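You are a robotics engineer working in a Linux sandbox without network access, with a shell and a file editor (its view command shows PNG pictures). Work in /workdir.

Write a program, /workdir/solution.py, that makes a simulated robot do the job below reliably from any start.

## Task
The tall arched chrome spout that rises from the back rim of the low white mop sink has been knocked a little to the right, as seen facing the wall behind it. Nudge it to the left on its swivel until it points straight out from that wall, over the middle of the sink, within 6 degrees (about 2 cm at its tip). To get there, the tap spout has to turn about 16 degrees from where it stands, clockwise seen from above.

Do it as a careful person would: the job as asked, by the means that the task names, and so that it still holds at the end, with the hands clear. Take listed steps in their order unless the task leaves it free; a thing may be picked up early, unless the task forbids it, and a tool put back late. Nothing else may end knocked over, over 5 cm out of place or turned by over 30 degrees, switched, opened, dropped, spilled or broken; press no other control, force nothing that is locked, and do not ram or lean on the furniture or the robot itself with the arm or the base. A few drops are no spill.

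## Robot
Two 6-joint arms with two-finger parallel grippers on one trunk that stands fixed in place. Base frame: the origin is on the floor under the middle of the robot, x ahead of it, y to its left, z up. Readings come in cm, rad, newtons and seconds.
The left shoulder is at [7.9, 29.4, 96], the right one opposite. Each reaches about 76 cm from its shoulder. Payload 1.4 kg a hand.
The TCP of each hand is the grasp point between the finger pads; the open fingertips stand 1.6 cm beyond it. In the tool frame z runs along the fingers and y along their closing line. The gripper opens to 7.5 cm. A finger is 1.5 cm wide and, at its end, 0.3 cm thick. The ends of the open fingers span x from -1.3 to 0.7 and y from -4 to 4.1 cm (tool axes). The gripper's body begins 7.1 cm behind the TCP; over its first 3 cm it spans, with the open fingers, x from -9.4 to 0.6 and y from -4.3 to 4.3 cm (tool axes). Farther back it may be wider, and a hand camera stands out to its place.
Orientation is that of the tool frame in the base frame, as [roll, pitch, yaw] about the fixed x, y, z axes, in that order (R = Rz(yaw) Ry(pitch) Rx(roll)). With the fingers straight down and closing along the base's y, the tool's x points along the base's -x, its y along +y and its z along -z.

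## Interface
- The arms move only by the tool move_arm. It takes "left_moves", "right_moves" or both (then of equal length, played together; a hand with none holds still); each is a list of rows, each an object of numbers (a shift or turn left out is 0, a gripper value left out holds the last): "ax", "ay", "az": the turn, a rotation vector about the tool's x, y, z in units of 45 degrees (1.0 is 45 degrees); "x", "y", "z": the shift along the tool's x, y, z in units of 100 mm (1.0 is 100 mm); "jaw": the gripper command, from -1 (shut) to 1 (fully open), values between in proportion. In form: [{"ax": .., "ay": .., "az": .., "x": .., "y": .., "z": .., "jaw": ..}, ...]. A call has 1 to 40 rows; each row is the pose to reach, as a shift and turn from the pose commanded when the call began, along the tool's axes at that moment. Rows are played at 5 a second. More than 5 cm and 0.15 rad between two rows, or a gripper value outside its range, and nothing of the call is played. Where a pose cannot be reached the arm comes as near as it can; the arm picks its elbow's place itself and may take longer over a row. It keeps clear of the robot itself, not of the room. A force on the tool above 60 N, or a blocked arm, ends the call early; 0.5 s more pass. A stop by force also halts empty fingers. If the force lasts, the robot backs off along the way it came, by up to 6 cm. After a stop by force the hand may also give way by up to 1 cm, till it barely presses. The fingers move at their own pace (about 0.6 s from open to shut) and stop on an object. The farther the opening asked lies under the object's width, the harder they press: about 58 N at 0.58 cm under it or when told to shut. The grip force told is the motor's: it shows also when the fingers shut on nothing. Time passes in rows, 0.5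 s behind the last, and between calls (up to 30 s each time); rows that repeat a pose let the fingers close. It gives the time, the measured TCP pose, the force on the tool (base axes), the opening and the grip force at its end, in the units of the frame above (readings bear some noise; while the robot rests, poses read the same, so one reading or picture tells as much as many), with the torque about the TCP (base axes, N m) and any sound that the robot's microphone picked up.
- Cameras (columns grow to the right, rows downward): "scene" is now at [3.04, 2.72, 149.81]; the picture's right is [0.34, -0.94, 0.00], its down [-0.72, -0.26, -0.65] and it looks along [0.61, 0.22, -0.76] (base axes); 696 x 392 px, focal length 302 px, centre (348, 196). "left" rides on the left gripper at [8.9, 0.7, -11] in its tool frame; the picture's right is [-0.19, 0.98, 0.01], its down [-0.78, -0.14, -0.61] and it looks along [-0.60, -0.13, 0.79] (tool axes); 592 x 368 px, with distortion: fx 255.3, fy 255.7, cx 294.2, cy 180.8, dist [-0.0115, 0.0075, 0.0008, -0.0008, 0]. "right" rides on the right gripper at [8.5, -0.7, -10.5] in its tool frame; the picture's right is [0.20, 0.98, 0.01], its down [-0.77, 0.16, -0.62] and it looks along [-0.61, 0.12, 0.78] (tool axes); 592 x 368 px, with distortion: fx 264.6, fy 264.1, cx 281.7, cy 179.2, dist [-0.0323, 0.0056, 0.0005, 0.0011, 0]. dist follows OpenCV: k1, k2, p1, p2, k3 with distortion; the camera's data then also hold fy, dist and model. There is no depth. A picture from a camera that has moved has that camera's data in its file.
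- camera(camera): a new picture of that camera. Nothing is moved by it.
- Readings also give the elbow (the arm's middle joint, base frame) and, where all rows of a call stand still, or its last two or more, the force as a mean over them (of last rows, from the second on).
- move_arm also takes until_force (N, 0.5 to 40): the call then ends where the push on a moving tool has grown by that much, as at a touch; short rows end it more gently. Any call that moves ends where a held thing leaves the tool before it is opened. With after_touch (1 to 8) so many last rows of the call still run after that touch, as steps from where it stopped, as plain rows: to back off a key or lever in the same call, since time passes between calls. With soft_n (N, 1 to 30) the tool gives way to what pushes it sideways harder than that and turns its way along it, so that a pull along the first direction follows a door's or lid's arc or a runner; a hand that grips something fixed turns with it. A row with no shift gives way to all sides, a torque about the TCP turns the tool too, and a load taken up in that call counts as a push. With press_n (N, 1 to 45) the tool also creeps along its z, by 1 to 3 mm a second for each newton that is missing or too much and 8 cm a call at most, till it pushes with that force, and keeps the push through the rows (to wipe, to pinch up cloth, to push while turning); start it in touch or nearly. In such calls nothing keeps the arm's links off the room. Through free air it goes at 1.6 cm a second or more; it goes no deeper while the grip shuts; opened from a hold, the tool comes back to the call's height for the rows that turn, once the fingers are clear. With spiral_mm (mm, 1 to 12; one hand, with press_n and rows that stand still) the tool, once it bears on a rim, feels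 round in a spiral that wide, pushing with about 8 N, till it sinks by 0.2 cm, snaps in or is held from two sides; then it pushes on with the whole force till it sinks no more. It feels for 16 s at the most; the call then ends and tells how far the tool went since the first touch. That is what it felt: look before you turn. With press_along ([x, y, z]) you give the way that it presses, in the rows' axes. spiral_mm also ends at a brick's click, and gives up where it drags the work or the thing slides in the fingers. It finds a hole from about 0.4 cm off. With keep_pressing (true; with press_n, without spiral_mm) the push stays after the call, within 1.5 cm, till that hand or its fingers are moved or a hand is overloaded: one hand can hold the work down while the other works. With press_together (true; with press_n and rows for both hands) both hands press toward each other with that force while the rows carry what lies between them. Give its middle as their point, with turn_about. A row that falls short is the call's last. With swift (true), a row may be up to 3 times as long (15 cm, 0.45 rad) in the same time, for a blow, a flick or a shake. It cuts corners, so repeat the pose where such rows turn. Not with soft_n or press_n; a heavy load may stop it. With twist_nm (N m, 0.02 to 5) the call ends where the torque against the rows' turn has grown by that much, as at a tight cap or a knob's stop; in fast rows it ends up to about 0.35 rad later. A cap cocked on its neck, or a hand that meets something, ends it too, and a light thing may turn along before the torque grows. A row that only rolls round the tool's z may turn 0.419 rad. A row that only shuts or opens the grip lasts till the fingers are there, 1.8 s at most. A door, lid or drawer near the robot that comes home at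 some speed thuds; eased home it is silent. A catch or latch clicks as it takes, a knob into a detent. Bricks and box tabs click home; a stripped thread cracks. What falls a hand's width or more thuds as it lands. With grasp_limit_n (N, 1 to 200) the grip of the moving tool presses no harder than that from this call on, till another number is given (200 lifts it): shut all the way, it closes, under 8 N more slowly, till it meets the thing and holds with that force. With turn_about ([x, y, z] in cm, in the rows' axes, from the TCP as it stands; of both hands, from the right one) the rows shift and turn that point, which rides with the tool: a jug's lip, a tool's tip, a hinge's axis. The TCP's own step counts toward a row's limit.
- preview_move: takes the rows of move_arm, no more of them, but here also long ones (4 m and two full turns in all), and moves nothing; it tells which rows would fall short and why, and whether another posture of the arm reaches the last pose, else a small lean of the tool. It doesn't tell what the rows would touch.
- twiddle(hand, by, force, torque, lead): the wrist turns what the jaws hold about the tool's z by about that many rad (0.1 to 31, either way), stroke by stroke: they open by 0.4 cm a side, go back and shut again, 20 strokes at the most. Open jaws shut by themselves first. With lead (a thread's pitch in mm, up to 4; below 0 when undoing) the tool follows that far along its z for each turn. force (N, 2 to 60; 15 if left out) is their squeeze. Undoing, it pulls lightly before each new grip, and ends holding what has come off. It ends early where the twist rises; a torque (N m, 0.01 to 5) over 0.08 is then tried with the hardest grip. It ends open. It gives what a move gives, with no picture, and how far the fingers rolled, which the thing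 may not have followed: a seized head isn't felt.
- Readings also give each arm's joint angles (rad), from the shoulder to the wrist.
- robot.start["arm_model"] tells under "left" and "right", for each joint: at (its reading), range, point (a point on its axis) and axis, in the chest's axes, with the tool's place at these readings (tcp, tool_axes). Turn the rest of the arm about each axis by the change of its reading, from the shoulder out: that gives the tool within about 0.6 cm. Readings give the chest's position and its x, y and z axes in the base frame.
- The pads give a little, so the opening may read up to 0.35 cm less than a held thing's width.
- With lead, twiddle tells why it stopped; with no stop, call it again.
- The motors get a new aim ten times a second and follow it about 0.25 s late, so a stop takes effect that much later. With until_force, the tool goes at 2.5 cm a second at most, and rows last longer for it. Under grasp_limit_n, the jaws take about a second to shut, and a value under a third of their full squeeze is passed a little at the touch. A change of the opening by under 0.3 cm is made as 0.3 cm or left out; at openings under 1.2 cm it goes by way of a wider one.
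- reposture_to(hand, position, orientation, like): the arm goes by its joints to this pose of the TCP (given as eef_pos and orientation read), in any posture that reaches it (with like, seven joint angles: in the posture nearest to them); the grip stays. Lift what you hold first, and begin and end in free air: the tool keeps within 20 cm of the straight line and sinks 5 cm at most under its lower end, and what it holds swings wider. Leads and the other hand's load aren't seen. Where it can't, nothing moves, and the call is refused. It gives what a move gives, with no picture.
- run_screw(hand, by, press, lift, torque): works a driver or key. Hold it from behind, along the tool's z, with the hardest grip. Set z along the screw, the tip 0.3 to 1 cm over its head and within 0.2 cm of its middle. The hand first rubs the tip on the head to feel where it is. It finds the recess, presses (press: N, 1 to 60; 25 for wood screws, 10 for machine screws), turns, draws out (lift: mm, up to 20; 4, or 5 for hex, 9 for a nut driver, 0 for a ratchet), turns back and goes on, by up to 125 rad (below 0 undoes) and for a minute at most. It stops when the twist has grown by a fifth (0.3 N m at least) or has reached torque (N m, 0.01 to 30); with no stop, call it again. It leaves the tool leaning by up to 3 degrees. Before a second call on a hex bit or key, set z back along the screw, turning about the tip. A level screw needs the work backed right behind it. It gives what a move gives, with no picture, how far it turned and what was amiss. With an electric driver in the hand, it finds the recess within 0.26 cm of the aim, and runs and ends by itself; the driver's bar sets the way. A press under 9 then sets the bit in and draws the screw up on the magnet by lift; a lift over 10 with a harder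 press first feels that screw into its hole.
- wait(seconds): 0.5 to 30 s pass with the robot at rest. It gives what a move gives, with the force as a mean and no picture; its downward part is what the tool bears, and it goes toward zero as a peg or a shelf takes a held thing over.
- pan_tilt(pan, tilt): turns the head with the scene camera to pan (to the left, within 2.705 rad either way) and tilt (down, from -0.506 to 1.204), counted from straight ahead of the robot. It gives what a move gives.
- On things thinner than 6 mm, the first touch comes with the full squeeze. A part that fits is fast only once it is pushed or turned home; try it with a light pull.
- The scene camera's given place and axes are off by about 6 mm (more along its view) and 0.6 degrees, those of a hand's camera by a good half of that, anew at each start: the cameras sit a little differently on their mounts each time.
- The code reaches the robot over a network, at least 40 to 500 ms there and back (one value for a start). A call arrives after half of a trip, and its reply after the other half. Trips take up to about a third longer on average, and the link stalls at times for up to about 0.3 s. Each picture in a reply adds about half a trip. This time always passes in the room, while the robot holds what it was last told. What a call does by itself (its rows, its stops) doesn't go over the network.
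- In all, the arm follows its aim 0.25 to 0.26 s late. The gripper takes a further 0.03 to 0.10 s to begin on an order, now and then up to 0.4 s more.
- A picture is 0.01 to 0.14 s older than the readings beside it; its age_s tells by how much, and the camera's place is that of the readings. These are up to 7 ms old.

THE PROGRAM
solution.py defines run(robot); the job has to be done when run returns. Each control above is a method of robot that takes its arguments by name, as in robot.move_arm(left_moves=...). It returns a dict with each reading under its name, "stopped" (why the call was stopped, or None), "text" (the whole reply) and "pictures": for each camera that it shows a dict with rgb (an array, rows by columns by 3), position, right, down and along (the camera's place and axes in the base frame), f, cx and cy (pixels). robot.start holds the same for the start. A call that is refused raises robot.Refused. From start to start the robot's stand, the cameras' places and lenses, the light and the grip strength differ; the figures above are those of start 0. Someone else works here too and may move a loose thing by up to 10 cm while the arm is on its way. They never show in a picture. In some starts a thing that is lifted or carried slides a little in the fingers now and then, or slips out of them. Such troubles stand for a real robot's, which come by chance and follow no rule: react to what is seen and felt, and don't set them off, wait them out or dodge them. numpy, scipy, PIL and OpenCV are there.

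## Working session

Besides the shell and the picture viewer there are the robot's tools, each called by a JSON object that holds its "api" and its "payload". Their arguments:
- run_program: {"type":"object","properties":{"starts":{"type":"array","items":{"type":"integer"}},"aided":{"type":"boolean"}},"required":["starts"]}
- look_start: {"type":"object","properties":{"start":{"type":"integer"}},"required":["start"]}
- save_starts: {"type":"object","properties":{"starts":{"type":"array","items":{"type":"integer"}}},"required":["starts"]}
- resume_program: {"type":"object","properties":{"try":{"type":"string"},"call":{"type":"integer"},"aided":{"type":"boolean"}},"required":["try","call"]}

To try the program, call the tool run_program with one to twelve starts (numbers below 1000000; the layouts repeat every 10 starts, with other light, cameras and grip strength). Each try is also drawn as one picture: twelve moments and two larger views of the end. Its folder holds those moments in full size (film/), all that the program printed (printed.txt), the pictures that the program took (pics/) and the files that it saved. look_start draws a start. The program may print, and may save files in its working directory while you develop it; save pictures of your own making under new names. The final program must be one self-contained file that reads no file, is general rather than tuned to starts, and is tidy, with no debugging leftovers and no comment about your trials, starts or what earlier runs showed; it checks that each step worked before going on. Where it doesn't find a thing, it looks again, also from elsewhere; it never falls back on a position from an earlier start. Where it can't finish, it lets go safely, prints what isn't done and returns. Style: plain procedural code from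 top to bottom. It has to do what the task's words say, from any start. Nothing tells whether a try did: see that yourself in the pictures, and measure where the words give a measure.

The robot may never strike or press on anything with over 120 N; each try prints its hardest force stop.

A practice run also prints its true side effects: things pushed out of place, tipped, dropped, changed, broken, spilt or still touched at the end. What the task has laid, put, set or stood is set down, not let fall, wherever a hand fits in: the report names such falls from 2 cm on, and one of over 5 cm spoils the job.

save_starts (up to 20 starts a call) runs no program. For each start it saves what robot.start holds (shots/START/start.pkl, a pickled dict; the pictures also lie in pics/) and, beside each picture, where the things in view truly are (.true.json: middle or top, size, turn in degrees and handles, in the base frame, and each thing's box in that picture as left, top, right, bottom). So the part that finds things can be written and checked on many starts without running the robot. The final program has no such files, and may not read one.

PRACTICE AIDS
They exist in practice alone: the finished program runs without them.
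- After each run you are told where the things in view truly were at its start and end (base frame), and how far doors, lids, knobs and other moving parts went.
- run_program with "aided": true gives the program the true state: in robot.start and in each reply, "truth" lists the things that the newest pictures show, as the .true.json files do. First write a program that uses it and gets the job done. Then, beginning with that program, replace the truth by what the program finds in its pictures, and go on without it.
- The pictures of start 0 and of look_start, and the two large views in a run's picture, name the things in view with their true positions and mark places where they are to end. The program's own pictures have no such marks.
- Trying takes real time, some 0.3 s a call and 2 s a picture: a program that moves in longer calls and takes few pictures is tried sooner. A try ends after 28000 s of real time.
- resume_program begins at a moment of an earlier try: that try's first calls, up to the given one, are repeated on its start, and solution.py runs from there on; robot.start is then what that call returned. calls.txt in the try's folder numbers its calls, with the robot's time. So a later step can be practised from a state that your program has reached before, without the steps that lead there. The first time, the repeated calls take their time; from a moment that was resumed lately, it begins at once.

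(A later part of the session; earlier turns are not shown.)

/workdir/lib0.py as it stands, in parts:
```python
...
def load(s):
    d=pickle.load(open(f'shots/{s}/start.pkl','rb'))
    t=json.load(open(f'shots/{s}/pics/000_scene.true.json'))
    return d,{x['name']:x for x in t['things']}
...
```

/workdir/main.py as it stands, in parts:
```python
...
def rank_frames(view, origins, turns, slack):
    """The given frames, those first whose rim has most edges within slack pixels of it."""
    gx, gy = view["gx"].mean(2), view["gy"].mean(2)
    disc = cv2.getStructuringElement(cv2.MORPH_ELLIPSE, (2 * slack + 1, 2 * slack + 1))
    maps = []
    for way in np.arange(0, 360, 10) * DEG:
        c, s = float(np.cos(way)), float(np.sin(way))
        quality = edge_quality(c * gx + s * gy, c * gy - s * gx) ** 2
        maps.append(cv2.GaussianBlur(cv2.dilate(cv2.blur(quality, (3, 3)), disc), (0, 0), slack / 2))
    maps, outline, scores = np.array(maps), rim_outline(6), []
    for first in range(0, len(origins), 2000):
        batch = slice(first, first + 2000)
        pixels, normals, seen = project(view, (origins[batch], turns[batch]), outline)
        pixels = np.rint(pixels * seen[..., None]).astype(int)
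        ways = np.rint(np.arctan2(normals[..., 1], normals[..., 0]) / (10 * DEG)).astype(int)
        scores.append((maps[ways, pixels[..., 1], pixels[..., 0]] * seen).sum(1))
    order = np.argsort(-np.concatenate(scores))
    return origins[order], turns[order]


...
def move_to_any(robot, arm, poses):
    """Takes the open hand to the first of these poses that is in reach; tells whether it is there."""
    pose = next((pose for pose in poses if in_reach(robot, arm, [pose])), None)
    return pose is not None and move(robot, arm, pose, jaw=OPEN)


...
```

{"api": "run_program", "payload": {"starts": [76,185,296,3,8,40,41,42]}}

```text
start 76: the program ran to its end; ended at 49 s after 39 calls; force stops 0; side effects: none; picture: runs/017_start76/film.png
truly, at the start (base frame, cm): tap spout middle [51.8, 51.7, 68.2], turned to 16.0 degrees (shut 0.0, open 60.0); doser tap middle [54.0, 43.1, 101.0], turned to 0.0 degrees (shut 0.0, open 90.0); doser water valve middle [58.3, 26.6, 100.0], turned to 90.0 degrees (shut 0.0, open 90.0)
truly, at the end (base frame, cm): tap spout middle [51.5, 53.9, 68.2], turned to 1.2 degrees (shut 0.0, open 60.0)
truly, parts that move: tap spout turns from 0 (shut) to 60 (open) degrees: 16 at the start, 1.2 to 16 on the way, 1.2 at the end; doser tap turns from 0 (shut) to 90 (open) degrees: 0 at the start, 0 to 0 on the way, 0 at the end; doser water valve turns from 0 (shut) to 90 (open) degrees: 90 at the start, 90 to 90 on the way, 90 at the end; tap lever turns from 0 (shut) to 40 (open) degrees: -0 at the start, -0 to -0 on the way, -0 at the end
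   search scene (array([19.7 , 30.97, 32.  ]), np.float64(-170.0)) 0.0
   search right (array([31.38,  3.53, 32.  ]), np.float64(145.0)) 0.0
   search left (array([ 30.43, -34.47,  32.  ]), np.float64(76.8)) 0.0
   search scene (array([61.05, 53.37, 32.18]), np.float64(179.8)) 0.39
   search right (array([64.09, 55.48, 28.33]), np.float64(-176.4)) 0.34
   search left (array([57.58, 54.93, 31.63]), np.float64(-179.9)) 0.57
   scene 16.13;   scene 15.66;   scene 15.44;The spout points +15.5 degrees to the right of straight out.
   left 15.98;   hand offset [ 0.31  0.46 -0.38]
   push (1, -15, 18, 31, 0.5) goal 0.0 reached -0.3 maxF 3.5
   scene 0.38;   scene 0.47;The spout points +0.4 degrees to the right of straight out.
Done: the spout points straight out over the sink, and the hands are clear.

start 185: the program ran to its end; ended at 53 s after 39 calls; force stops 0; side effects: none; picture: runs/017_start185/film.png
truly, at the start (base frame, cm): tap spout middle [54.4, 46.6, 67.3], turned to 16.0 degrees (shut 0.0, open 60.0); doser tap middle [56.1, 37.8, 100.1], turned to 0.0 degrees (shut 0.0, open 90.0); doser water valve middle [59.3, 21.1, 99.1], turned to 90.0 degrees (shut 0.0, open 90.0)
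truly, at the end (base frame, cm): tap spout middle [54.2, 48.7, 67.3], turned to 1.7 degrees (shut 0.0, open 60.0); doser water valve middle [59.3, 21.1, 99.1], turned to 90.0 degrees (shut 0.0, open 90.0)
truly, parts that move: tap spout turns from 0 (shut) to 60 (open) degrees: 16 at the start, 1.7 to 16 on the way, 1.7 at the end; doser tap turns from 0 (shut) to 90 (open) degrees: 0 at the start, 0 to 0 on the way, 0 at the end; doser water valve turns from 0 (shut) to 90 (open) degrees: 90 at the start, 90 to 90 on the way, 90 at the end; third locker latch turns from 0 (shut) to 90 (open) degrees: 90 at the start, 90 to 90 on the way, 90 at the end; tap lever turns from 0 (shut) to 40 (open) degrees: -0 at the start, -0 to -0 on the way, -0 at the end
   search scene (array([19.7 , 30.97, 32.  ]), np.float64(-170.0)) 0.0
   search right (array([34.92, 53.17, 32.  ]), np.float64(174.7)) 0.0
   search left (array([ 23.24, -42.73,  32.  ]), np.float64(62.4)) 0.0
   search scene (array([63.33, 48.11, 33.08]), np.float64(176.2)) 0.43
   search right (array([63.07, 47.13, 31.51]), np.float64(173.2)) 0.58
   search left (array([60.02, 50.85, 29.49]), np.float64(177.7)) 0.63
   scene 15.18;   scene 15.67;   scene 15.67;The spout points +15.7 degrees to the right of straight out.
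   left 15.76;   hand offset [ 0.4   1.15 -2.02]
   push (1, -15, 18, 31, 0.5) goal 0.0 reached -0.0 maxF 4.5
   scene 1.21;   scene 1.31;The spout points +1.3 degrees to the right of straight out.
Done: the spout points straight out over the sink, and the hands are clear.

start 296: the program ran to its end; ended at 50 s after 39 calls; force stops 0; side effects: none; picture: runs/017_start296/film.png
truly, at the start (base frame, cm): tap spout middle [51.8, 51.7, 68.2], turned to 16.0 degrees (shut 0.0, open 60.0); doser tap middle [54.0, 43.1, 101.0], turned to 0.0 degrees (shut 0.0, open 90.0); doser water valve middle [58.3, 26.6, 100.0], turned to 90.0 degrees (shut 0.0, open 90.0)
truly, at the end (base frame, cm): tap spout middle [51.5, 54.0, 68.2], turned to 0.6 degrees (shut 0.0, open 60.0); doser water valve middle [58.3, 26.6, 100.0], turned to 90.0 degrees (shut 0.0, open 90.0)
truly, parts that move: tap spout turns from 0 (shut) to 60 (open) degrees: 16 at the start, 0.6 to 16 on the way, 0.6 at the end; doser tap turns from 0 (shut) to 90 (open) degrees: 0 at the start, 0 to 0 on the way, 0 at the end; doser water valve turns from 0 (shut) to 90 (open) degrees: 90 at the start, 90 to 90 on the way, 90 at the end; tap lever turns from 0 (shut) to 40 (open) degrees: -0 at the start, -0 to -0 on the way, -0 at the end
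   search scene (array([19.7 , 38.47, 32.  ]), np.float64(-170.0)) 0.0
   search right (array([36.94, 35.29, 32.  ]), np.float64(166.4)) 0.0
   search left (array([  3.53, -31.38,  32.  ]), np.float64(55.0)) 0.0
   search scene (array([73.62, 53.79, 33.23]), np.float64(179.4)) 0.38
   search right (array([60.08, 52.2 , 29.9 ]), np.float64(179.2)) 0.59
   search left (array([57.89, 54.57, 31.19]), np.float64(180.0)) 0.66
   scene 15.72;   scene 15.32;   scene 15.51;The spout points +15.4 degrees to the right of straight out.
   left 15.77;   hand offset [0.29 0.5  0.08]
   push (1, -15, 18, 31, 0.5) goal 0.0 reached 0.1 maxF 3.5
   scene -0.41;   scene 0.07;The spout points -0.2 degrees to the right of straight out.
Done: the spout points straight out over the sink, and the hands are clear.

start 3: the program ran to its end; ended at 50 s after 38 calls; force stops 0; side effects: none; picture: runs/017_start3/film.png
truly, at the start (base frame, cm): tap spout middle [72.4, -6.8, 69.0], turned to 16.0 degrees (shut 0.0, open 60.0); doser tap middle [67.2, -14.0, 101.8], turned to 0.0 degrees (shut 0.0, open 90.0)
truly, at the end (base frame, cm): tap spout middle [73.9, -5.1, 69.0], turned to 0.9 degrees (shut 0.0, open 60.0); sixth locker latch middle [85.4, 38.3, 77.9], turned to 90.0 degrees (shut 0.0, open 90.0); doser water valve middle [57.2, -27.9, 100.8], turned to 90.0 degrees (shut 0.0, open 90.0)
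truly, parts that move: tap spout turns from 0 (shut) to 60 (open) degrees: 16 at the start, 0.9 to 16 on the way, 0.9 at the end; doser tap turns from 0 (shut) to 90 (open) degrees: 0 at the start, 0 to 0 on the way, 0 at the end; doser water valve turns from 0 (shut) to 90 (open) degrees: 90 at the start, 90 to 90 on the way, 90 at the end; sixth locker latch turns from 0 (shut) to 90 (open) degrees: 90 at the start, 90 to 90 on the way, 90 at the end; tap lever turns from 0 (shut) to 40 (open) degrees: -0 at the start, -0 to -0 on the way, -0 at the end
   search scene (array([ -19.7 , -103.47,   32.  ]), np.float64(10.0)) 0.0
   search right (array([27.48, 58.4 , 32.  ]), np.float64(-177.4)) 0.0
   search left (array([ 19.89, -53.02,  32.  ]), np.float64(50.9)) 0.0
   search scene (array([ 80.19, -13.04,  33.54]), np.float64(129.5)) 0.67
   search right (array([ 78.21, -12.82,  33.34]), np.float64(127.2)) 0.58
   search left (array([ 76.86, -12.37,  31.61]), np.float64(127.3)) 0.66
   scene 14.91;   scene 15.66;   scene 15.24;The spout points +15.5 degrees to the right of straight out.
   left 15.54;   hand offset [ 1.88  0.35 -0.62]
   push (1, 8, 12, 32, 0.5) goal 0.0 reached 0.2 maxF 7.6
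   scene 0.26;   scene 0.58;The spout points +0.4 degrees to the right of straight out.
Done: the spout points straight out over the sink, and the hands are clear.

start 8: the program ran to its end; ended at 62 s after 42 calls; force stops 0; side effects: none; picture: runs/017_start8/film.png
truly, at the start (base frame, cm): tap spout middle [78.8, -7.7, 67.5], turned to 16.0 degrees (shut 0.0, open 60.0); doser water valve middle [65.1, -29.8, 99.4], turned to 90.0 degrees (shut 0.0, open 90.0); doser tap middle [74.1, -15.3, 100.3], turned to 0.0 degrees (shut 0.0, open 90.0)
truly, at the end (base frame, cm): tap spout middle [80.4, -5.8, 67.5], turned to -0.8 degrees (shut 0.0, open 60.0); sixth locker latch middle [88.7, 38.1, 76.4], turned to 90.0 degrees (shut 0.0, open 90.0); doser water valve middle [65.1, -29.8, 99.4], turned to 90.0 degrees (shut 0.0, open 90.0)
truly, parts that move: tap spout turns from 0 (shut) to 60 (open) degrees: 16 at the start, -0.8 to 16 on the way, -0.8 at the end; doser water valve turns from 0 (shut) to 90 (open) degrees: 90 at the start, 90 to 90 on the way, 90 at the end; doser tap turns from 0 (shut) to 90 (open) degrees: 0 at the start, 0 to 0 on the way, 0 at the end; sixth locker latch turns from 0 (shut) to 90 (open) degrees: 90 at the start, 90 to 90 on the way, 90 at the end; tap lever turns from 0 (shut) to 40 (open) degrees: -0 at the start, -0 to -0 on the way, -0 at the end
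   search scene (array([-19.7 , -35.97,  32.  ]), np.float64(10.0)) 0.0
   search right (array([46.57,  8.28, 32.  ]), np.float64(134.7)) 0.0
   search left (array([  6.19, -59.07,  32.  ]), np.float64(35.3)) 0.0
   search scene (array([ 86.04, -12.92,  31.3 ]), np.float64(134.2)) 0.64
   search right (array([ 86.71, -13.13,  31.94]), np.float64(131.5)) 0.53
   search left (array([85.88, -8.85, 30.05]), np.float64(137.1)) 0.51
   scene 15.55;   scene 15.62;   scene 15.48;The spout points +15.6 degrees to the right of straight out.
   left 15.87;   hand offset [ 0.9  -1.02  0.03]
   push (1, 18, 10, 35, 0.5) goal 0.0 reached 0.1 maxF 12.6
   scene -1.29;   scene -1.34;The spout points -1.3 degrees to the right of straight out.
Done: the spout points straight out over the sink, and the hands are clear.

start 40: the program ran to its end; ended at 55 s after 38 calls; force stops 0; side effects: none; picture: runs/017_start40/film.png
truly, at the start (base frame, cm): tap spout middle [72.2, -0.6, 68.3], turned to 16.0 degrees (shut 0.0, open 60.0); doser water valve middle [58.6, -22.8, 100.1], turned to 90.0 degrees (shut 0.0, open 90.0); doser tap middle [67.5, -8.3, 101.1], turned to 0.0 degrees (shut 0.0, open 90.0)
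truly, at the end (base frame, cm): tap spout middle [73.6, 1.1, 68.3], turned to 0.9 degrees (shut 0.0, open 60.0); sixth locker latch middle [81.8, 45.3, 77.2], turned to 90.0 degrees (shut 0.0, open 90.0); doser water valve middle [58.6, -22.8, 100.1], turned to 90.0 degrees (shut 0.0, open 90.0)
truly, parts that move: tap spout turns from 0 (shut) to 60 (open) degrees: 16 at the start, 0.9 to 16 on the way, 0.9 at the end; doser water valve turns from 0 (shut) to 90 (open) degrees: 90 at the start, 90 to 90 on the way, 90 at the end; doser tap turns from 0 (shut) to 90 (open) degrees: 0 at the start, 0 to 0 on the way, 0 at the end; sixth locker latch turns from 0 (shut) to 90 (open) degrees: 90 at the start, 90 to 90 on the way, 90 at the end; tap lever turns from 0 (shut) to 40 (open) degrees: -0 at the start, -0 to -0 on the way, -0 at the end
   search scene (array([19.7 , 88.47, 32.  ]), np.float64(-170.0)) 0.0
   search right (array([36.49, 26.22, 32.  ]), np.float64(161.7)) 0.0
   search left (array([ 20.25, -68.5 ,  32.  ]), np.float64(42.5)) 0.0
   search scene (array([80.47, -6.48, 31.47]), np.float64(134.3)) 0.68
   search right (array([75.41, -4.03, 29.31]), np.float64(136.3)) 0.54
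   search left (array([75.71, -8.46, 31.21]), np.float64(131.7)) 0.58
   scene 15.41;   scene 15.4;   scene 15.44;The spout points +15.4 degrees to the right of straight out.
   left 15.69;   hand offset [ 1.48 -0.1   0.78]
   push (1, 8, 12, 32, 0.5) goal 0.0 reached -0.3 maxF 10.8
   scene 0.88;   scene 0.24;The spout points +0.6 degrees to the right of straight out.
Done: the spout points straight out over the sink, and the hands are clear.

start 41: the program ran to its end; ended at 58 s after 38 calls; force stops 0; side effects: none; picture: runs/017_start41/film.png
truly, at the start (base frame, cm): tap spout middle [74.9, -1.9, 67.4], turned to 16.0 degrees (shut 0.0, open 60.0); doser water valve middle [63.1, -25.1, 99.3], turned to 90.0 degrees (shut 0.0, open 90.0); doser tap middle [70.8, -9.9, 100.2], turned to 0.0 degrees (shut 0.0, open 90.0)
truly, at the end (base frame, cm): tap spout middle [76.2, 0.1, 67.4], turned to -0.7 degrees (shut 0.0, open 60.0); sixth locker latch middle [80.7, 44.6, 76.3], turned to 90.0 degrees (shut 0.0, open 90.0); doser water valve middle [63.1, -25.1, 99.3], turned to 90.0 degrees (shut 0.0, open 90.0)
truly, parts that move: tap spout turns from 0 (shut) to 60 (open) degrees: 16 at the start, -0.7 to 16 on the way, -0.7 at the end; doser water valve turns from 0 (shut) to 90 (open) degrees: 90 at the start, 90 to 90 on the way, 90 at the end; doser tap turns from 0 (shut) to 90 (open) degrees: 0 at the start, 0 to 0 on the way, 0 at the end; sixth locker latch turns from 0 (shut) to 90 (open) degrees: 90 at the start, 90 to 90 on the way, 90 at the end; tap lever turns from 0 (shut) to 40 (open) degrees: -0 at the start, -0 to -0 on the way, -0 at the end
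   search scene (array([-19.7 , -65.97,  32.  ]), np.float64(10.0)) 0.0
   search right (array([39.58, 45.91, 32.  ]), np.float64(168.2)) 0.0
   search left (array([ 17.31, -50.45,  32.  ]), np.float64(50.6)) 0.0
   search scene (array([82.01, -4.27, 33.07]), np.float64(139.4)) 0.58
   search right (array([80.05, -5.68, 29.1 ]), np.float64(141.1)) 0.53
   search left (array([82.86, -3.53, 30.1 ]), np.float64(138.5)) 0.56
   scene 15.71;   scene 15.52;   scene 15.25;The spout points +15.4 degrees to the right of straight out.
   left 15.61;   hand offset [-1.91  0.41 -2.12]
   push (1, 8, 12, 32, 0.5) goal 0.0 reached 0.1 maxF 11.2
   scene -1.43;   scene -1.71;The spout points -1.6 degrees to the right of straight out.
Done: the spout points straight out over the sink, and the hands are clear.

start 42: the program ran to its end; ended at 54 s after 38 calls; force stops 0; side effects: none; picture: runs/017_start42/film.png
truly, at the start (base frame, cm): tap spout middle [74.0, 5.5, 68.7], turned to 16.0 degrees (shut 0.0, open 60.0); doser water valve middle [63.3, -18.2, 100.5], turned to 90.0 degrees (shut 0.0, open 90.0); doser tap middle [70.3, -2.7, 101.5], turned to 0.0 degrees (shut 0.0, open 90.0)
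truly, at the end (base frame, cm): tap spout middle [75.1, 7.3, 68.7], turned to 1.7 degrees (shut 0.0, open 60.0); sixth locker latch middle [77.9, 52.2, 77.6], turned to 90.0 degrees (shut 0.0, open 90.0); doser water valve middle [63.3, -18.2, 100.5], turned to 90.0 degrees (shut 0.0, open 90.0)
truly, parts that move: tap spout turns from 0 (shut) to 60 (open) degrees: 16 at the start, 1.7 to 16 on the way, 1.7 at the end; doser water valve turns from 0 (shut) to 90 (open) degrees: 90 at the start, 90 to 90 on the way, 90 at the end; doser tap turns from 0 (shut) to 90 (open) degrees: 0 at the start, 0 to 0 on the way, 0 at the end; sixth locker latch turns from 0 (shut) to 90 (open) degrees: 90 at the start, 90 to 90 on the way, 90 at the end; tap lever turns from 0 (shut) to 40 (open) degrees: 0 at the start, 0 to 0 on the way, 0 at the end
   search scene (array([ -19.7 , -103.47,   32.  ]), np.float64(10.0)) 0.0
   search right (array([41.67, 39.3 , 32.  ]), np.float64(163.4)) 0.0
   search left (array([  7.4 , -50.61,  32.  ]), np.float64(41.0)) 0.0
   search scene (array([81.18,  2.88, 32.12]), np.float64(141.5)) 0.6
   search right (array([81.4 , -0.67, 31.09]), np.float64(139.1)) 0.54
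   search left (array([77.93,  5.21, 28.74]), np.float64(142.0)) 0.54
   scene 15.83;   scene 15.55;   scene 15.55;The spout points +15.6 degrees to the right of straight out.
   left 15.9;   hand offset [-1.33  0.43 -0.72]
   push (1, 8, 12, 32, 0.5) goal 0.0 reached 0.1 maxF 6.6
   scene 1.3;   scene 1.19;The spout points +1.2 degrees to the right of straight out.
Done: the spout points straight out over the sink, and the hands are clear.
```

```bash
cd /workdir && python - <<'EOF'
import json,glob,collections,ast,re
S=collections.Counter()
for f in glob.glob('shots/*/pics/*.true.json')+glob.glob('shots/*/*.true.json'):
    d=json.load(open(f))
    items=d if isinstance(d,list) else d.get('things',d)
    if isinstance(items,dict): items=[dict(v,name=k) for k,v in items.items() if isinstance(v,dict)]
    for t in items:
        if 'spout' in str(t.get('name','')): S[str(t.get('size'))]+=1
print(S.most_common(15))
src=open('main.py').read();t=ast.parse(src)
names=[n.name for n in t.body if isinstance(n,ast.FunctionDef)]
for n in t.body:
    if isinstance(n,ast.Assign):
        for x in ast.walk(n.targets[0]):
            if isinstance(x,ast.Name): names.append(x.id)
print('unused',[n for n in names if len(re.findall(r'\b'+n+r'\b',src))<2])
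print('long',[(i+1,len(l)) for i,l in enumerate(src.splitlines()) if len(l)>100])
print(len(src.splitlines()))
EOF
python -m pyflakes main.py 2>&1 | head; f=$(ls shots/0/pics/*.true.json | head -1); cat $f | head -40
```

```text
[('None', 360)]
unused ['run']
long [(185, 101), (364, 102)]
578
python3.13: No module named pyflakes
{"time_s": 0.0, "things": [{"name": "tap spout", "centre": [72.2, -0.6, 68.3], "handles": [[61.3, 5.7, 68.4]], "moves": "turns", "axis": [0.0, 0.0, 1.0], "pivot": [79.5, -4.8, 41.1], "now": 16.0, "shut_open": [0.0, 60.0]}, {"name": "doser water valve", "centre": [58.6, -22.8, 100.1], "handles": [[58.4, -22.6, 102.6]], "moves": "turns", "axis": [-0.7, 0.72, 0.0], "pivot": [60.3, -24.5, 97.1], "now": 90.0, "shut_open": [0.0, 90.0]}, {"name": "doser tap", "centre": [67.5, -8.3, 101.1], "handles": [[66.9, -7.6, 101.1]], "moves": "turns", "axis": [0.7, -0.72, 0.0], "pivot": [68.3, -9.1, 101.1], "now": 0.0, "shut_open": [0.0, 90.0]}]}
```

```bash
cd /workdir && python - <<'EOF'
import json,glob,numpy as np
R=[]
for f in glob.glob('shots/*/pics/*.true.json'):
    for t in json.load(open(f))['things']:
        if t['name']=='tap spout':
            h=np.array(t['handles'][0]);p=np.array(t['pivot']);R.append((np.hypot(*(h-p)[:2]),h[2]-p[2],t['now']))
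R=np.array(R);print(len(R),R.min(0),R.max(0))
EOF
python - <<'EOF'
p='/workdir/main.py';s=open(p).read()
s=s.replace("""        maps.append(cv2.GaussianBlur(cv2.dilate(cv2.blur(quality, (3, 3)), disc), (0, 0), slack / 2))
""","""        nearby = cv2.dilate(cv2.blur(quality, (3, 3)), disc)
        maps.append(cv2.GaussianBlur(nearby, (0, 0), slack / 2))
""")
s=s.replace('"""Takes the open hand to the first of these poses that is in reach; tells whether it is there."""','"""Takes the open hand to the first of these poses in reach; tells whether it got there."""')
open(p,'w').write(s)
EOF
cp main.py solution.py; awk 'length>100' solution.py; grep -n -i -E "pickle|open\(|truth|debug|trial" solution.py
```

```text
360 [20.96187015 27.2        16.        ] [21.07723891 27.4        16.        ]
```

{"api": "run_program", "payload": {"starts": [1000,1001,1002,1003,1004,1005,1006,1007,1008,1009,2017,2028]}}

```text
start 1000: the program ran to its end; ended at 43 s after 30 calls; force stops 0; side effects: none; picture: runs/018_start1000/film.png
truly, at the start (base frame, cm): tap spout middle [72.2, -0.6, 68.3], turned to 16.0 degrees (shut 0.0, open 60.0); doser water valve middle [58.6, -22.8, 100.1], turned to 90.0 degrees (shut 0.0, open 90.0); doser tap middle [67.5, -8.3, 101.1], turned to 0.0 degrees (shut 0.0, open 90.0)
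truly, at the end (base frame, cm): tap spout middle [73.6, 1.2, 68.3], turned to 0.1 degrees (shut 0.0, open 60.0); sixth locker latch middle [81.8, 45.3, 77.2], turned to 90.0 degrees (shut 0.0, open 90.0); doser water valve middle [58.6, -22.8, 100.1], turned to 90.0 degrees (shut 0.0, open 90.0)
truly, parts that move: tap spout turns from 0 (shut) to 60 (open) degrees: 16 at the start, 0.1 to 16 on the way, 0.1 at the end; doser water valve turns from 0 (shut) to 90 (open) degrees: 90 at the start, 90 to 90 on the way, 90 at the end; doser tap turns from 0 (shut) to 90 (open) degrees: 0 at the start, 0 to 0 on the way, 0 at the end; sixth locker latch turns from 0 (shut) to 90 (open) degrees: 90 at the start, 90 to 90 on the way, 90 at the end; tap lever turns from 0 (shut) to 40 (open) degrees: 0 at the start, 0 to 0 on the way, 0 at the end
The spout points +15.5 degrees to the right of straight out.
The spout points -0.5 degrees to the right of straight out.
Done: the spout points straight out over the sink, and the hands are clear.

start 1001: the program ran to its end; ended at 46 s after 30 calls; force stops 0; side effects: none; picture: runs/018_start1001/film.png
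truly, at the start (base frame, cm): tap spout middle [74.9, -1.9, 67.4], turned to 16.0 degrees (shut 0.0, open 60.0); doser water valve middle [63.1, -25.1, 99.3], turned to 90.0 degrees (shut 0.0, open 90.0); doser tap middle [70.8, -9.9, 100.2], turned to 0.0 degrees (shut 0.0, open 90.0)
truly, at the end (base frame, cm): tap spout middle [76.3, 0.2, 67.4], turned to -1.2 degrees (shut 0.0, open 60.0); sixth locker latch middle [80.7, 44.6, 76.3], turned to 90.0 degrees (shut 0.0, open 90.0); doser water valve middle [63.1, -25.1, 99.3], turned to 90.0 degrees (shut 0.0, open 90.0)
truly, parts that move: tap spout turns from 0 (shut) to 60 (open) degrees: 16 at the start, -1.2 to 16 on the way, -1.2 at the end; doser water valve turns from 0 (shut) to 90 (open) degrees: 90 at the start, 90 to 90 on the way, 90 at the end; doser tap turns from 0 (shut) to 90 (open) degrees: 0 at the start, 0 to 0 on the way, 0 at the end; sixth locker latch turns from 0 (shut) to 90 (open) degrees: 90 at the start, 90 to 90 on the way, 90 at the end; tap lever turns from 0 (shut) to 40 (open) degrees: -0 at the start, -0 to -0 on the way, -0 at the end
The spout points +15.9 degrees to the right of straight out.
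The spout points -1.7 degrees to the right of straight out.
Done: the spout points straight out over the sink, and the hands are clear.

start 1002: the program ran to its end; ended at 44 s after 30 calls; force stops 0; side effects: none; picture: runs/018_start1002/film.png
truly, at the start (base frame, cm): tap spout middle [74.0, 5.5, 68.7], turned to 16.0 degrees (shut 0.0, open 60.0); doser water valve middle [63.3, -18.2, 100.5], turned to 90.0 degrees (shut 0.0, open 90.0); doser tap middle [70.3, -2.7, 101.5], turned to 0.0 degrees (shut 0.0, open 90.0)
truly, at the end (base frame, cm): tap spout middle [75.1, 7.3, 68.7], turned to 1.5 degrees (shut 0.0, open 60.0); sixth locker latch middle [77.9, 52.2, 77.6], turned to 90.0 degrees (shut 0.0, open 90.0); doser water valve middle [63.3, -18.2, 100.5], turned to 90.0 degrees (shut 0.0, open 90.0)
truly, parts that move: tap spout turns from 0 (shut) to 60 (open) degrees: 16 at the start, 1.5 to 16 on the way, 1.5 at the end; doser water valve turns from 0 (shut) to 90 (open) degrees: 90 at the start, 90 to 90 on the way, 90 at the end; doser tap turns from 0 (shut) to 90 (open) degrees: 0 at the start, 0 to 0 on the way, 0 at the end; sixth locker latch turns from 0 (shut) to 90 (open) degrees: 90 at the start, 90 to 90 on the way, 90 at the end; tap lever turns from 0 (shut) to 40 (open) degrees: -0 at the start, -0 to -0 on the way, -0 at the end
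The spout points +15.9 degrees to the right of straight out.
The spout points +1.4 degrees to the right of straight out.
Done: the spout points straight out over the sink, and the hands are clear.

start 1003: the program ran to its end; ended at 47 s after 30 calls; force stops 0; side effects: none; picture: runs/018_start1003/film.png
truly, at the start (base frame, cm): tap spout middle [72.4, -6.8, 69.0], turned to 16.0 degrees (shut 0.0, open 60.0); doser water valve middle [57.2, -27.9, 100.8], turned to 90.0 degrees (shut 0.0, open 90.0); doser tap middle [67.2, -14.0, 101.8], turned to 0.0 degrees (shut 0.0, open 90.0)
truly, at the end (base frame, cm): tap spout middle [73.9, -5.1, 69.0], turned to 0.4 degrees (shut 0.0, open 60.0); sixth locker latch middle [85.4, 38.3, 77.9], turned to 90.0 degrees (shut 0.0, open 90.0); doser water valve middle [57.2, -27.9, 100.8], turned to 90.0 degrees (shut 0.0, open 90.0)
truly, parts that move: tap spout turns from 0 (shut) to 60 (open) degrees: 16 at the start, 0.4 to 16 on the way, 0.4 at the end; doser water valve turns from 0 (shut) to 90 (open) degrees: 90 at the start, 90 to 90 on the way, 90 at the end; doser tap turns from 0 (shut) to 90 (open) degrees: 0 at the start, 0 to 0 on the way, 0 at the end; sixth locker latch turns from 0 (shut) to 90 (open) degrees: 90 at the start, 90 to 90 on the way, 90 at the end; tap lever turns from 0 (shut) to 40 (open) degrees: -0 at the start, -0 to -0 on the way, -0 at the end
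The spout points +15.6 degrees to the right of straight out.
The spout points -0.2 degrees to the right of straight out.
Done: the spout points straight out over the sink, and the hands are clear.

start 1004: the program ran to its end; ended at 45 s after 30 calls; force stops 0; side effects: none; picture: runs/018_start1004/film.png
truly, at the start (base frame, cm): tap spout middle [71.1, -9.9, 68.8], turned to 16.0 degrees (shut 0.0, open 60.0); doser tap middle [66.3, -17.4, 101.6], turned to 0.0 degrees (shut 0.0, open 90.0)
truly, at the end (base frame, cm): tap spout middle [72.7, -7.9, 68.8], turned to -1.8 degrees (shut 0.0, open 60.0); doser water valve middle [57.2, -31.8, 100.6], turned to 90.0 degrees (shut 0.0, open 90.0); sixth locker latch middle [81.3, 35.9, 77.7], turned to 90.0 degrees (shut 0.0, open 90.0); doser tap middle [66.3, -17.4, 101.6], turned to 0.0 degrees (shut 0.0, open 90.0)
truly, parts that move: tap spout turns from 0 (shut) to 60 (open) degrees: 16 at the start, -1.8 to 16 on the way, -1.8 at the end; doser tap turns from 0 (shut) to 90 (open) degrees: 0 at the start, 0 to 0 on the way, 0 at the end; sixth locker latch turns from 0 (shut) to 90 (open) degrees: 90 at the start, 90 to 90 on the way, 90 at the end; doser water valve turns from 0 (shut) to 90 (open) degrees: 90 at the start, 90 to 90 on the way, 90 at the end; tap lever turns from 0 (shut) to 40 (open) degrees: -0 at the start, -0 to -0 on the way, -0 at the end
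The spout points +15.7 degrees to the right of straight out.
The spout points -2.4 degrees to the right of straight out.
Done: the spout points straight out over the sink, and the hands are clear.

start 1005: the program ran to its end; ended at 49 s after 31 calls; force stops 0; side effects: none; picture: runs/018_start1005/film.png
truly, at the start (base frame, cm): tap spout middle [54.4, 46.6, 67.3], turned to 16.0 degrees (shut 0.0, open 60.0); doser tap middle [56.1, 37.8, 100.1], turned to 0.0 degrees (shut 0.0, open 90.0); doser water valve middle [59.3, 21.1, 99.1], turned to 90.0 degrees (shut 0.0, open 90.0)
truly, at the end (base frame, cm): tap spout middle [54.2, 49.0, 67.3], turned to -0.2 degrees (shut 0.0, open 60.0); sixth locker latch middle [30.5, 86.9, 76.2], turned to 90.0 degrees (shut 0.0, open 90.0); doser water valve middle [59.3, 21.1, 99.1], turned to 90.0 degrees (shut 0.0, open 90.0)
truly, parts that move: tap spout turns from 0 (shut) to 60 (open) degrees: 16 at the start, -0.2 to 16 on the way, -0.2 at the end; doser tap turns from 0 (shut) to 90 (open) degrees: 0 at the start, 0 to 0 on the way, 0 at the end; doser water valve turns from 0 (shut) to 90 (open) degrees: 90 at the start, 90 to 90 on the way, 90 at the end; sixth locker latch turns from 0 (shut) to 90 (open) degrees: 90 at the start, 90 to 90 on the way, 90 at the end; tap lever turns from 0 (shut) to 40 (open) degrees: -0 at the start, -0 to -0 on the way, -0 at the end
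The spout points +15.7 degrees to the right of straight out.
The spout points -0.5 degrees to the right of straight out.
Done: the spout points straight out over the sink, and the hands are clear.

start 1006: the program ran to its end; ended at 43 s after 31 calls; force stops 0; side effects: none; picture: runs/018_start1006/film.png
truly, at the start (base frame, cm): tap spout middle [51.8, 51.7, 68.2], turned to 16.0 degrees (shut 0.0, open 60.0); sixth locker latch middle [25.5, 90.5, 77.0], turned to 90.0 degrees (shut 0.0, open 90.0); doser water valve middle [58.3, 26.6, 100.0], turned to 90.0 degrees (shut 0.0, open 90.0); doser tap middle [54.0, 43.1, 101.0], turned to 0.0 degrees (shut 0.0, open 90.0)
truly, at the end (base frame, cm): tap spout middle [51.5, 54.0, 68.2], turned to 0.3 degrees (shut 0.0, open 60.0); doser water valve middle [58.3, 26.6, 100.0], turned to 90.0 degrees (shut 0.0, open 90.0)
truly, parts that move: tap spout turns from 0 (shut) to 60 (open) degrees: 16 at the start, 0.3 to 16 on the way, 0.3 at the end; sixth locker latch turns from 0 (shut) to 90 (open) degrees: 90 at the start, 90 to 90 on the way, 90 at the end; doser water valve turns from 0 (shut) to 90 (open) degrees: 90 at the start, 90 to 90 on the way, 90 at the end; doser tap turns from 0 (shut) to 90 (open) degrees: 0 at the start, 0 to 0 on the way, 0 at the end; tap lever turns from 0 (shut) to 40 (open) degrees: -0 at the start, -0 to -0 on the way, -0 at the end
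The spout points +15.5 degrees to the right of straight out.
The spout points -0.3 degrees to the right of straight out.
Done: the spout points straight out over the sink, and the hands are clear.

start 1007: the program ran to its end; ended at 41 s after 30 calls; force stops 0; side effects: none; picture: runs/018_start1007/film.png
truly, at the start (base frame, cm): tap spout middle [72.8, -8.2, 67.4], turned to 16.0 degrees (shut 0.0, open 60.0); doser water valve middle [58.3, -29.7, 99.2], turned to 90.0 degrees (shut 0.0, open 90.0); doser tap middle [67.8, -15.6, 100.2], turned to 0.0 degrees (shut 0.0, open 90.0)
truly, at the end (base frame, cm): tap spout middle [74.3, -6.4, 67.4], turned to -0.2 degrees (shut 0.0, open 60.0); sixth locker latch middle [84.4, 37.2, 76.3], turned to 90.0 degrees (shut 0.0, open 90.0); doser water valve middle [58.3, -29.7, 99.2], turned to 90.0 degrees (shut 0.0, open 90.0)
truly, parts that move: tap spout turns from 0 (shut) to 60 (open) degrees: 16 at the start, -0.2 to 16 on the way, -0.2 at the end; doser water valve turns from 0 (shut) to 90 (open) degrees: 90 at the start, 90 to 90 on the way, 90 at the end; doser tap turns from 0 (shut) to 90 (open) degrees: 0 at the start, 0 to 0 on the way, 0 at the end; sixth locker latch turns from 0 (shut) to 90 (open) degrees: 90 at the start, 90 to 90 on the way, 90 at the end; tap lever turns from 0 (shut) to 40 (open) degrees: -0 at the start, -0 to -0 on the way, -0 at the end
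The spout points +15.5 degrees to the right of straight out.
The spout points -1.2 degrees to the right of straight out.
Done: the spout points straight out over the sink, and the hands are clear.

start 1008: the program ran to its end; ended at 45 s after 35 calls; force stops 0; side effects: none; picture: runs/018_start1008/film.png
truly, at the start (base frame, cm): tap spout middle [78.8, -7.7, 67.5], turned to 16.0 degrees (shut 0.0, open 60.0); doser water valve middle [65.1, -29.8, 99.4], turned to 90.0 degrees (shut 0.0, open 90.0); doser tap middle [74.1, -15.3, 100.3], turned to 0.0 degrees (shut 0.0, open 90.0)
truly, at the end (base frame, cm): tap spout middle [80.1, -6.1, 67.5], turned to 2.1 degrees (shut 0.0, open 60.0); doser water valve middle [65.1, -29.8, 99.4], turned to 90.0 degrees (shut 0.0, open 90.0); sixth locker latch middle [88.7, 38.1, 76.4], turned to 90.0 degrees (shut 0.0, open 90.0)
truly, parts that move: tap spout turns from 0 (shut) to 60 (open) degrees: 16 at the start, 2.1 to 16 on the way, 2.1 at the end; doser water valve turns from 0 (shut) to 90 (open) degrees: 90 at the start, 90 to 90 on the way, 90 at the end; doser tap turns from 0 (shut) to 90 (open) degrees: 0 at the start, 0 to 0 on the way, 0 at the end; sixth locker latch turns from 0 (shut) to 90 (open) degrees: 90 at the start, 90 to 90 on the way, 90 at the end; tap lever turns from 0 (shut) to 40 (open) degrees: -0 at the start, -0 to -0 on the way, -0 at the end
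The spout points +15.6 degrees to the right of straight out.
The spout points +1.6 degrees to the right of straight out.
Done: the spout points straight out over the sink, and the hands are clear.

start 1009: the program ran to its end; ended at 47 s after 32 calls; force stops 0; side effects: none; picture: runs/018_start1009/film.png
truly, at the start (base frame, cm): tap spout middle [70.4, -3.4, 68.9], turned to 16.0 degrees (shut 0.0, open 60.0); doser water valve middle [57.0, -25.7, 100.7], turned to 90.0 degrees (shut 0.0, open 90.0); doser tap middle [65.8, -11.1, 101.7], turned to 0.0 degrees (shut 0.0, open 90.0)
truly, at the end (base frame, cm): tap spout middle [72.0, -1.4, 68.9], turned to -1.5 degrees (shut 0.0, open 60.0); sixth locker latch middle [79.7, 42.5, 77.8], turned to 90.0 degrees (shut 0.0, open 90.0); doser water valve middle [57.0, -25.7, 100.7], turned to 90.0 degrees (shut 0.0, open 90.0)
truly, parts that move: tap spout turns from 0 (shut) to 60 (open) degrees: 16 at the start, -1.5 to 16 on the way, -1.5 at the end; doser water valve turns from 0 (shut) to 90 (open) degrees: 90 at the start, 90 to 90 on the way, 90 at the end; doser tap turns from 0 (shut) to 90 (open) degrees: 0 at the start, 0 to 0 on the way, 0 at the end; sixth locker latch turns from 0 (shut) to 90 (open) degrees: 90 at the start, 90 to 90 on the way, 90 at the end; tap lever turns from 0 (shut) to 40 (open) degrees: -0 at the start, -0 to -0 on the way, -0 at the end
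The spout points +15.5 degrees to the right of straight out.
The spout points -2.0 degrees to the right of straight out.
Done: the spout points straight out over the sink, and the hands are clear.

start 2017: the program ran to its end; ended at 40 s after 30 calls; force stops 0; side effects: none; picture: runs/018_start2017/film.png
truly, at the start (base frame, cm): tap spout middle [72.8, -8.2, 67.4], turned to 16.0 degrees (shut 0.0, open 60.0); doser water valve middle [58.3, -29.7, 99.2], turned to 90.0 degrees (shut 0.0, open 90.0); doser tap middle [67.8, -15.6, 100.2], turned to 0.0 degrees (shut 0.0, open 90.0)
truly, at the end (base frame, cm): tap spout middle [74.1, -6.6, 67.4], turned to 1.6 degrees (shut 0.0, open 60.0); sixth locker latch middle [84.4, 37.2, 76.3], turned to 90.0 degrees (shut 0.0, open 90.0); doser water valve middle [58.3, -29.7, 99.2], turned to 90.0 degrees (shut 0.0, open 90.0)
truly, parts that move: tap spout turns from 0 (shut) to 60 (open) degrees: 16 at the start, 1.6 to 16 on the way, 1.6 at the end; doser water valve turns from 0 (shut) to 90 (open) degrees: 90 at the start, 90 to 90 on the way, 90 at the end; doser tap turns from 0 (shut) to 90 (open) degrees: 0 at the start, 0 to 0 on the way, 0 at the end; sixth locker latch turns from 0 (shut) to 90 (open) degrees: 90 at the start, 90 to 90 on the way, 90 at the end; tap lever turns from 0 (shut) to 40 (open) degrees: -0 at the start, -0 to -0 on the way, -0 at the end
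The spout points +15.4 degrees to the right of straight out.
The spout points +1.2 degrees to the right of straight out.
Done: the spout points straight out over the sink, and the hands are clear.

start 2028: the program ran to its end; ended at 44 s after 34 calls; force stops 0; side effects: none; picture: runs/018_start2028/film.png
truly, at the start (base frame, cm): tap spout middle [78.8, -7.7, 67.5], turned to 16.0 degrees (shut 0.0, open 60.0); doser water valve middle [65.1, -29.8, 99.4], turned to 90.0 degrees (shut 0.0, open 90.0); doser tap middle [74.1, -15.3, 100.3], turned to 0.0 degrees (shut 0.0, open 90.0)
truly, at the end (base frame, cm): tap spout middle [80.1, -6.0, 67.5], turned to 1.4 degrees (shut 0.0, open 60.0); sixth locker latch middle [88.7, 38.1, 76.4], turned to 90.0 degrees (shut 0.0, open 90.0); doser water valve middle [65.1, -29.8, 99.4], turned to 90.0 degrees (shut 0.0, open 90.0)
truly, parts that move: tap spout turns from 0 (shut) to 60 (open) degrees: 16 at the start, 1.4 to 16 on the way, 1.4 at the end; doser water valve turns from 0 (shut) to 90 (open) degrees: 90 at the start, 90 to 90 on the way, 90 at the end; doser tap turns from 0 (shut) to 90 (open) degrees: 0 at the start, 0 to 0 on the way, 0 at the end; sixth locker latch turns from 0 (shut) to 90 (open) degrees: 90 at the start, 90 to 90 on the way, 90 at the end; tap lever turns from 0 (shut) to 40 (open) degrees: -0 at the start, -0 to -0 on the way, -0 at the end
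The spout points +15.6 degrees to the right of straight out.
The left hand stopped short: out of reach
The spout points +0.9 degrees to the right of straight out.
Done: the spout points straight out over the sink, and the hands are clear.
```

View /workdir/runs/018_start2028/film.png

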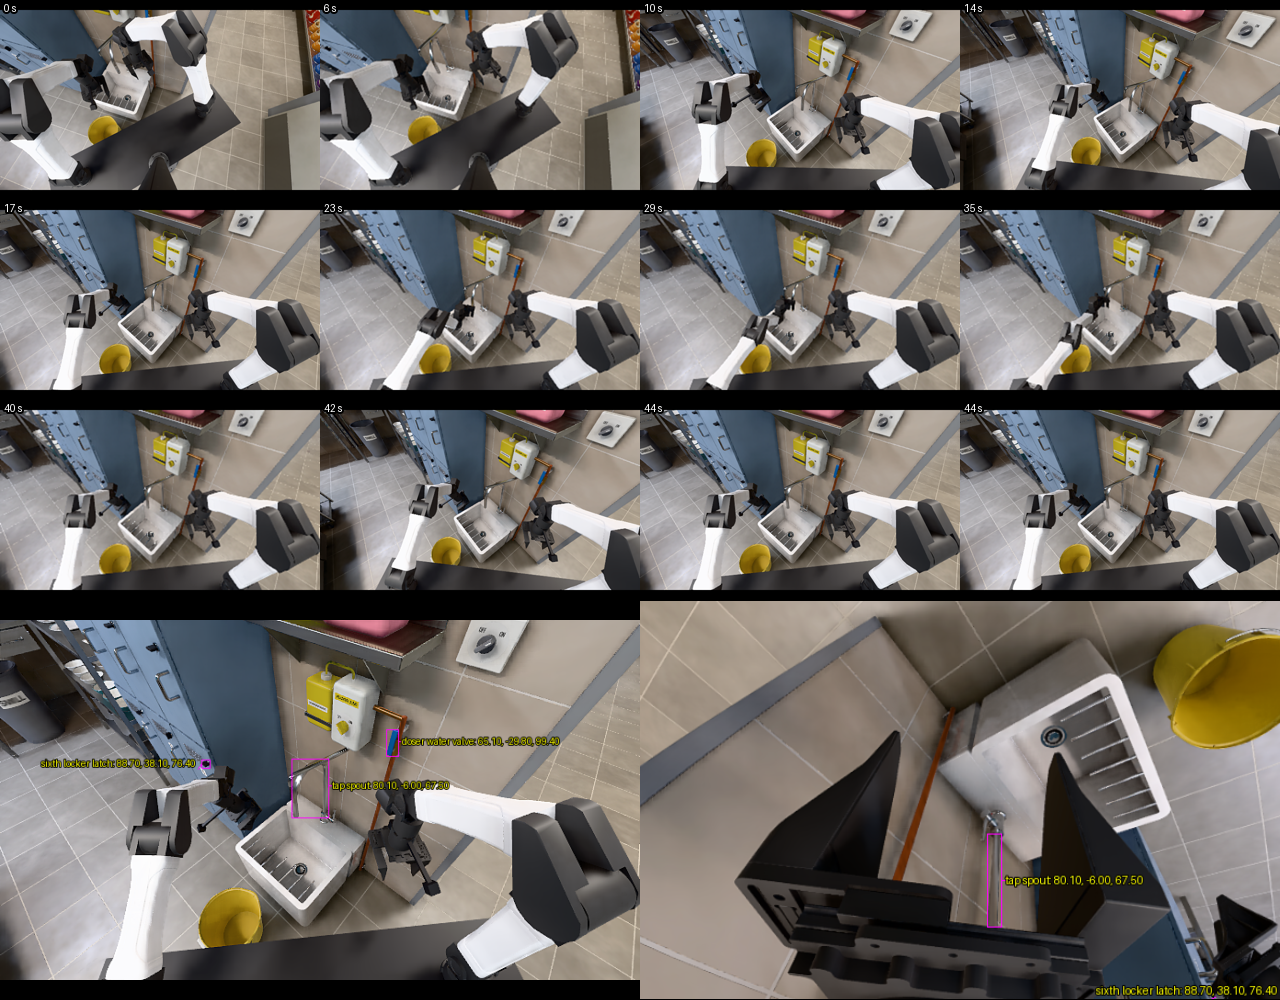

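```bash
cd /workdir && cut -c1-220 runs/018_start2028/calls.txt
```

```text
1 3.5 s preview_move
2 5.6 s move_arm
3 5.8 s preview_move
4 8.4 s move_arm
5 9.9 s pan_tilt
6 10.1 s camera
7 10.8 s preview_move
8 13.1 s move_arm
9 14.3 s pan_tilt
10 14.5 s camera
11 16.4 s pan_tilt
12 16.6 s camera
13 17.4 s preview_move
14 18.5 s move_arm
15 18.7 s camera
16 19.6 s preview_move
17 19.8 s preview_move
18 20.0 s preview_move
19 20.1 s preview_move
20 20.3 s preview_move
21 23.2 s move_arm
22 26.6 s move_arm
23 28.9 s move_arm
24 30.8 s move_arm
25 32.9 s move_arm
26 34.5 s move_arm
27 35.9 s move_arm
28 37.4 s move_arm
29 37.6 s preview_move
30 40.4 s move_arm
31 41.8 s pan_tilt
32 41.9 s camera
33 43.8 s pan_tilt
34 44.0 s camera
```

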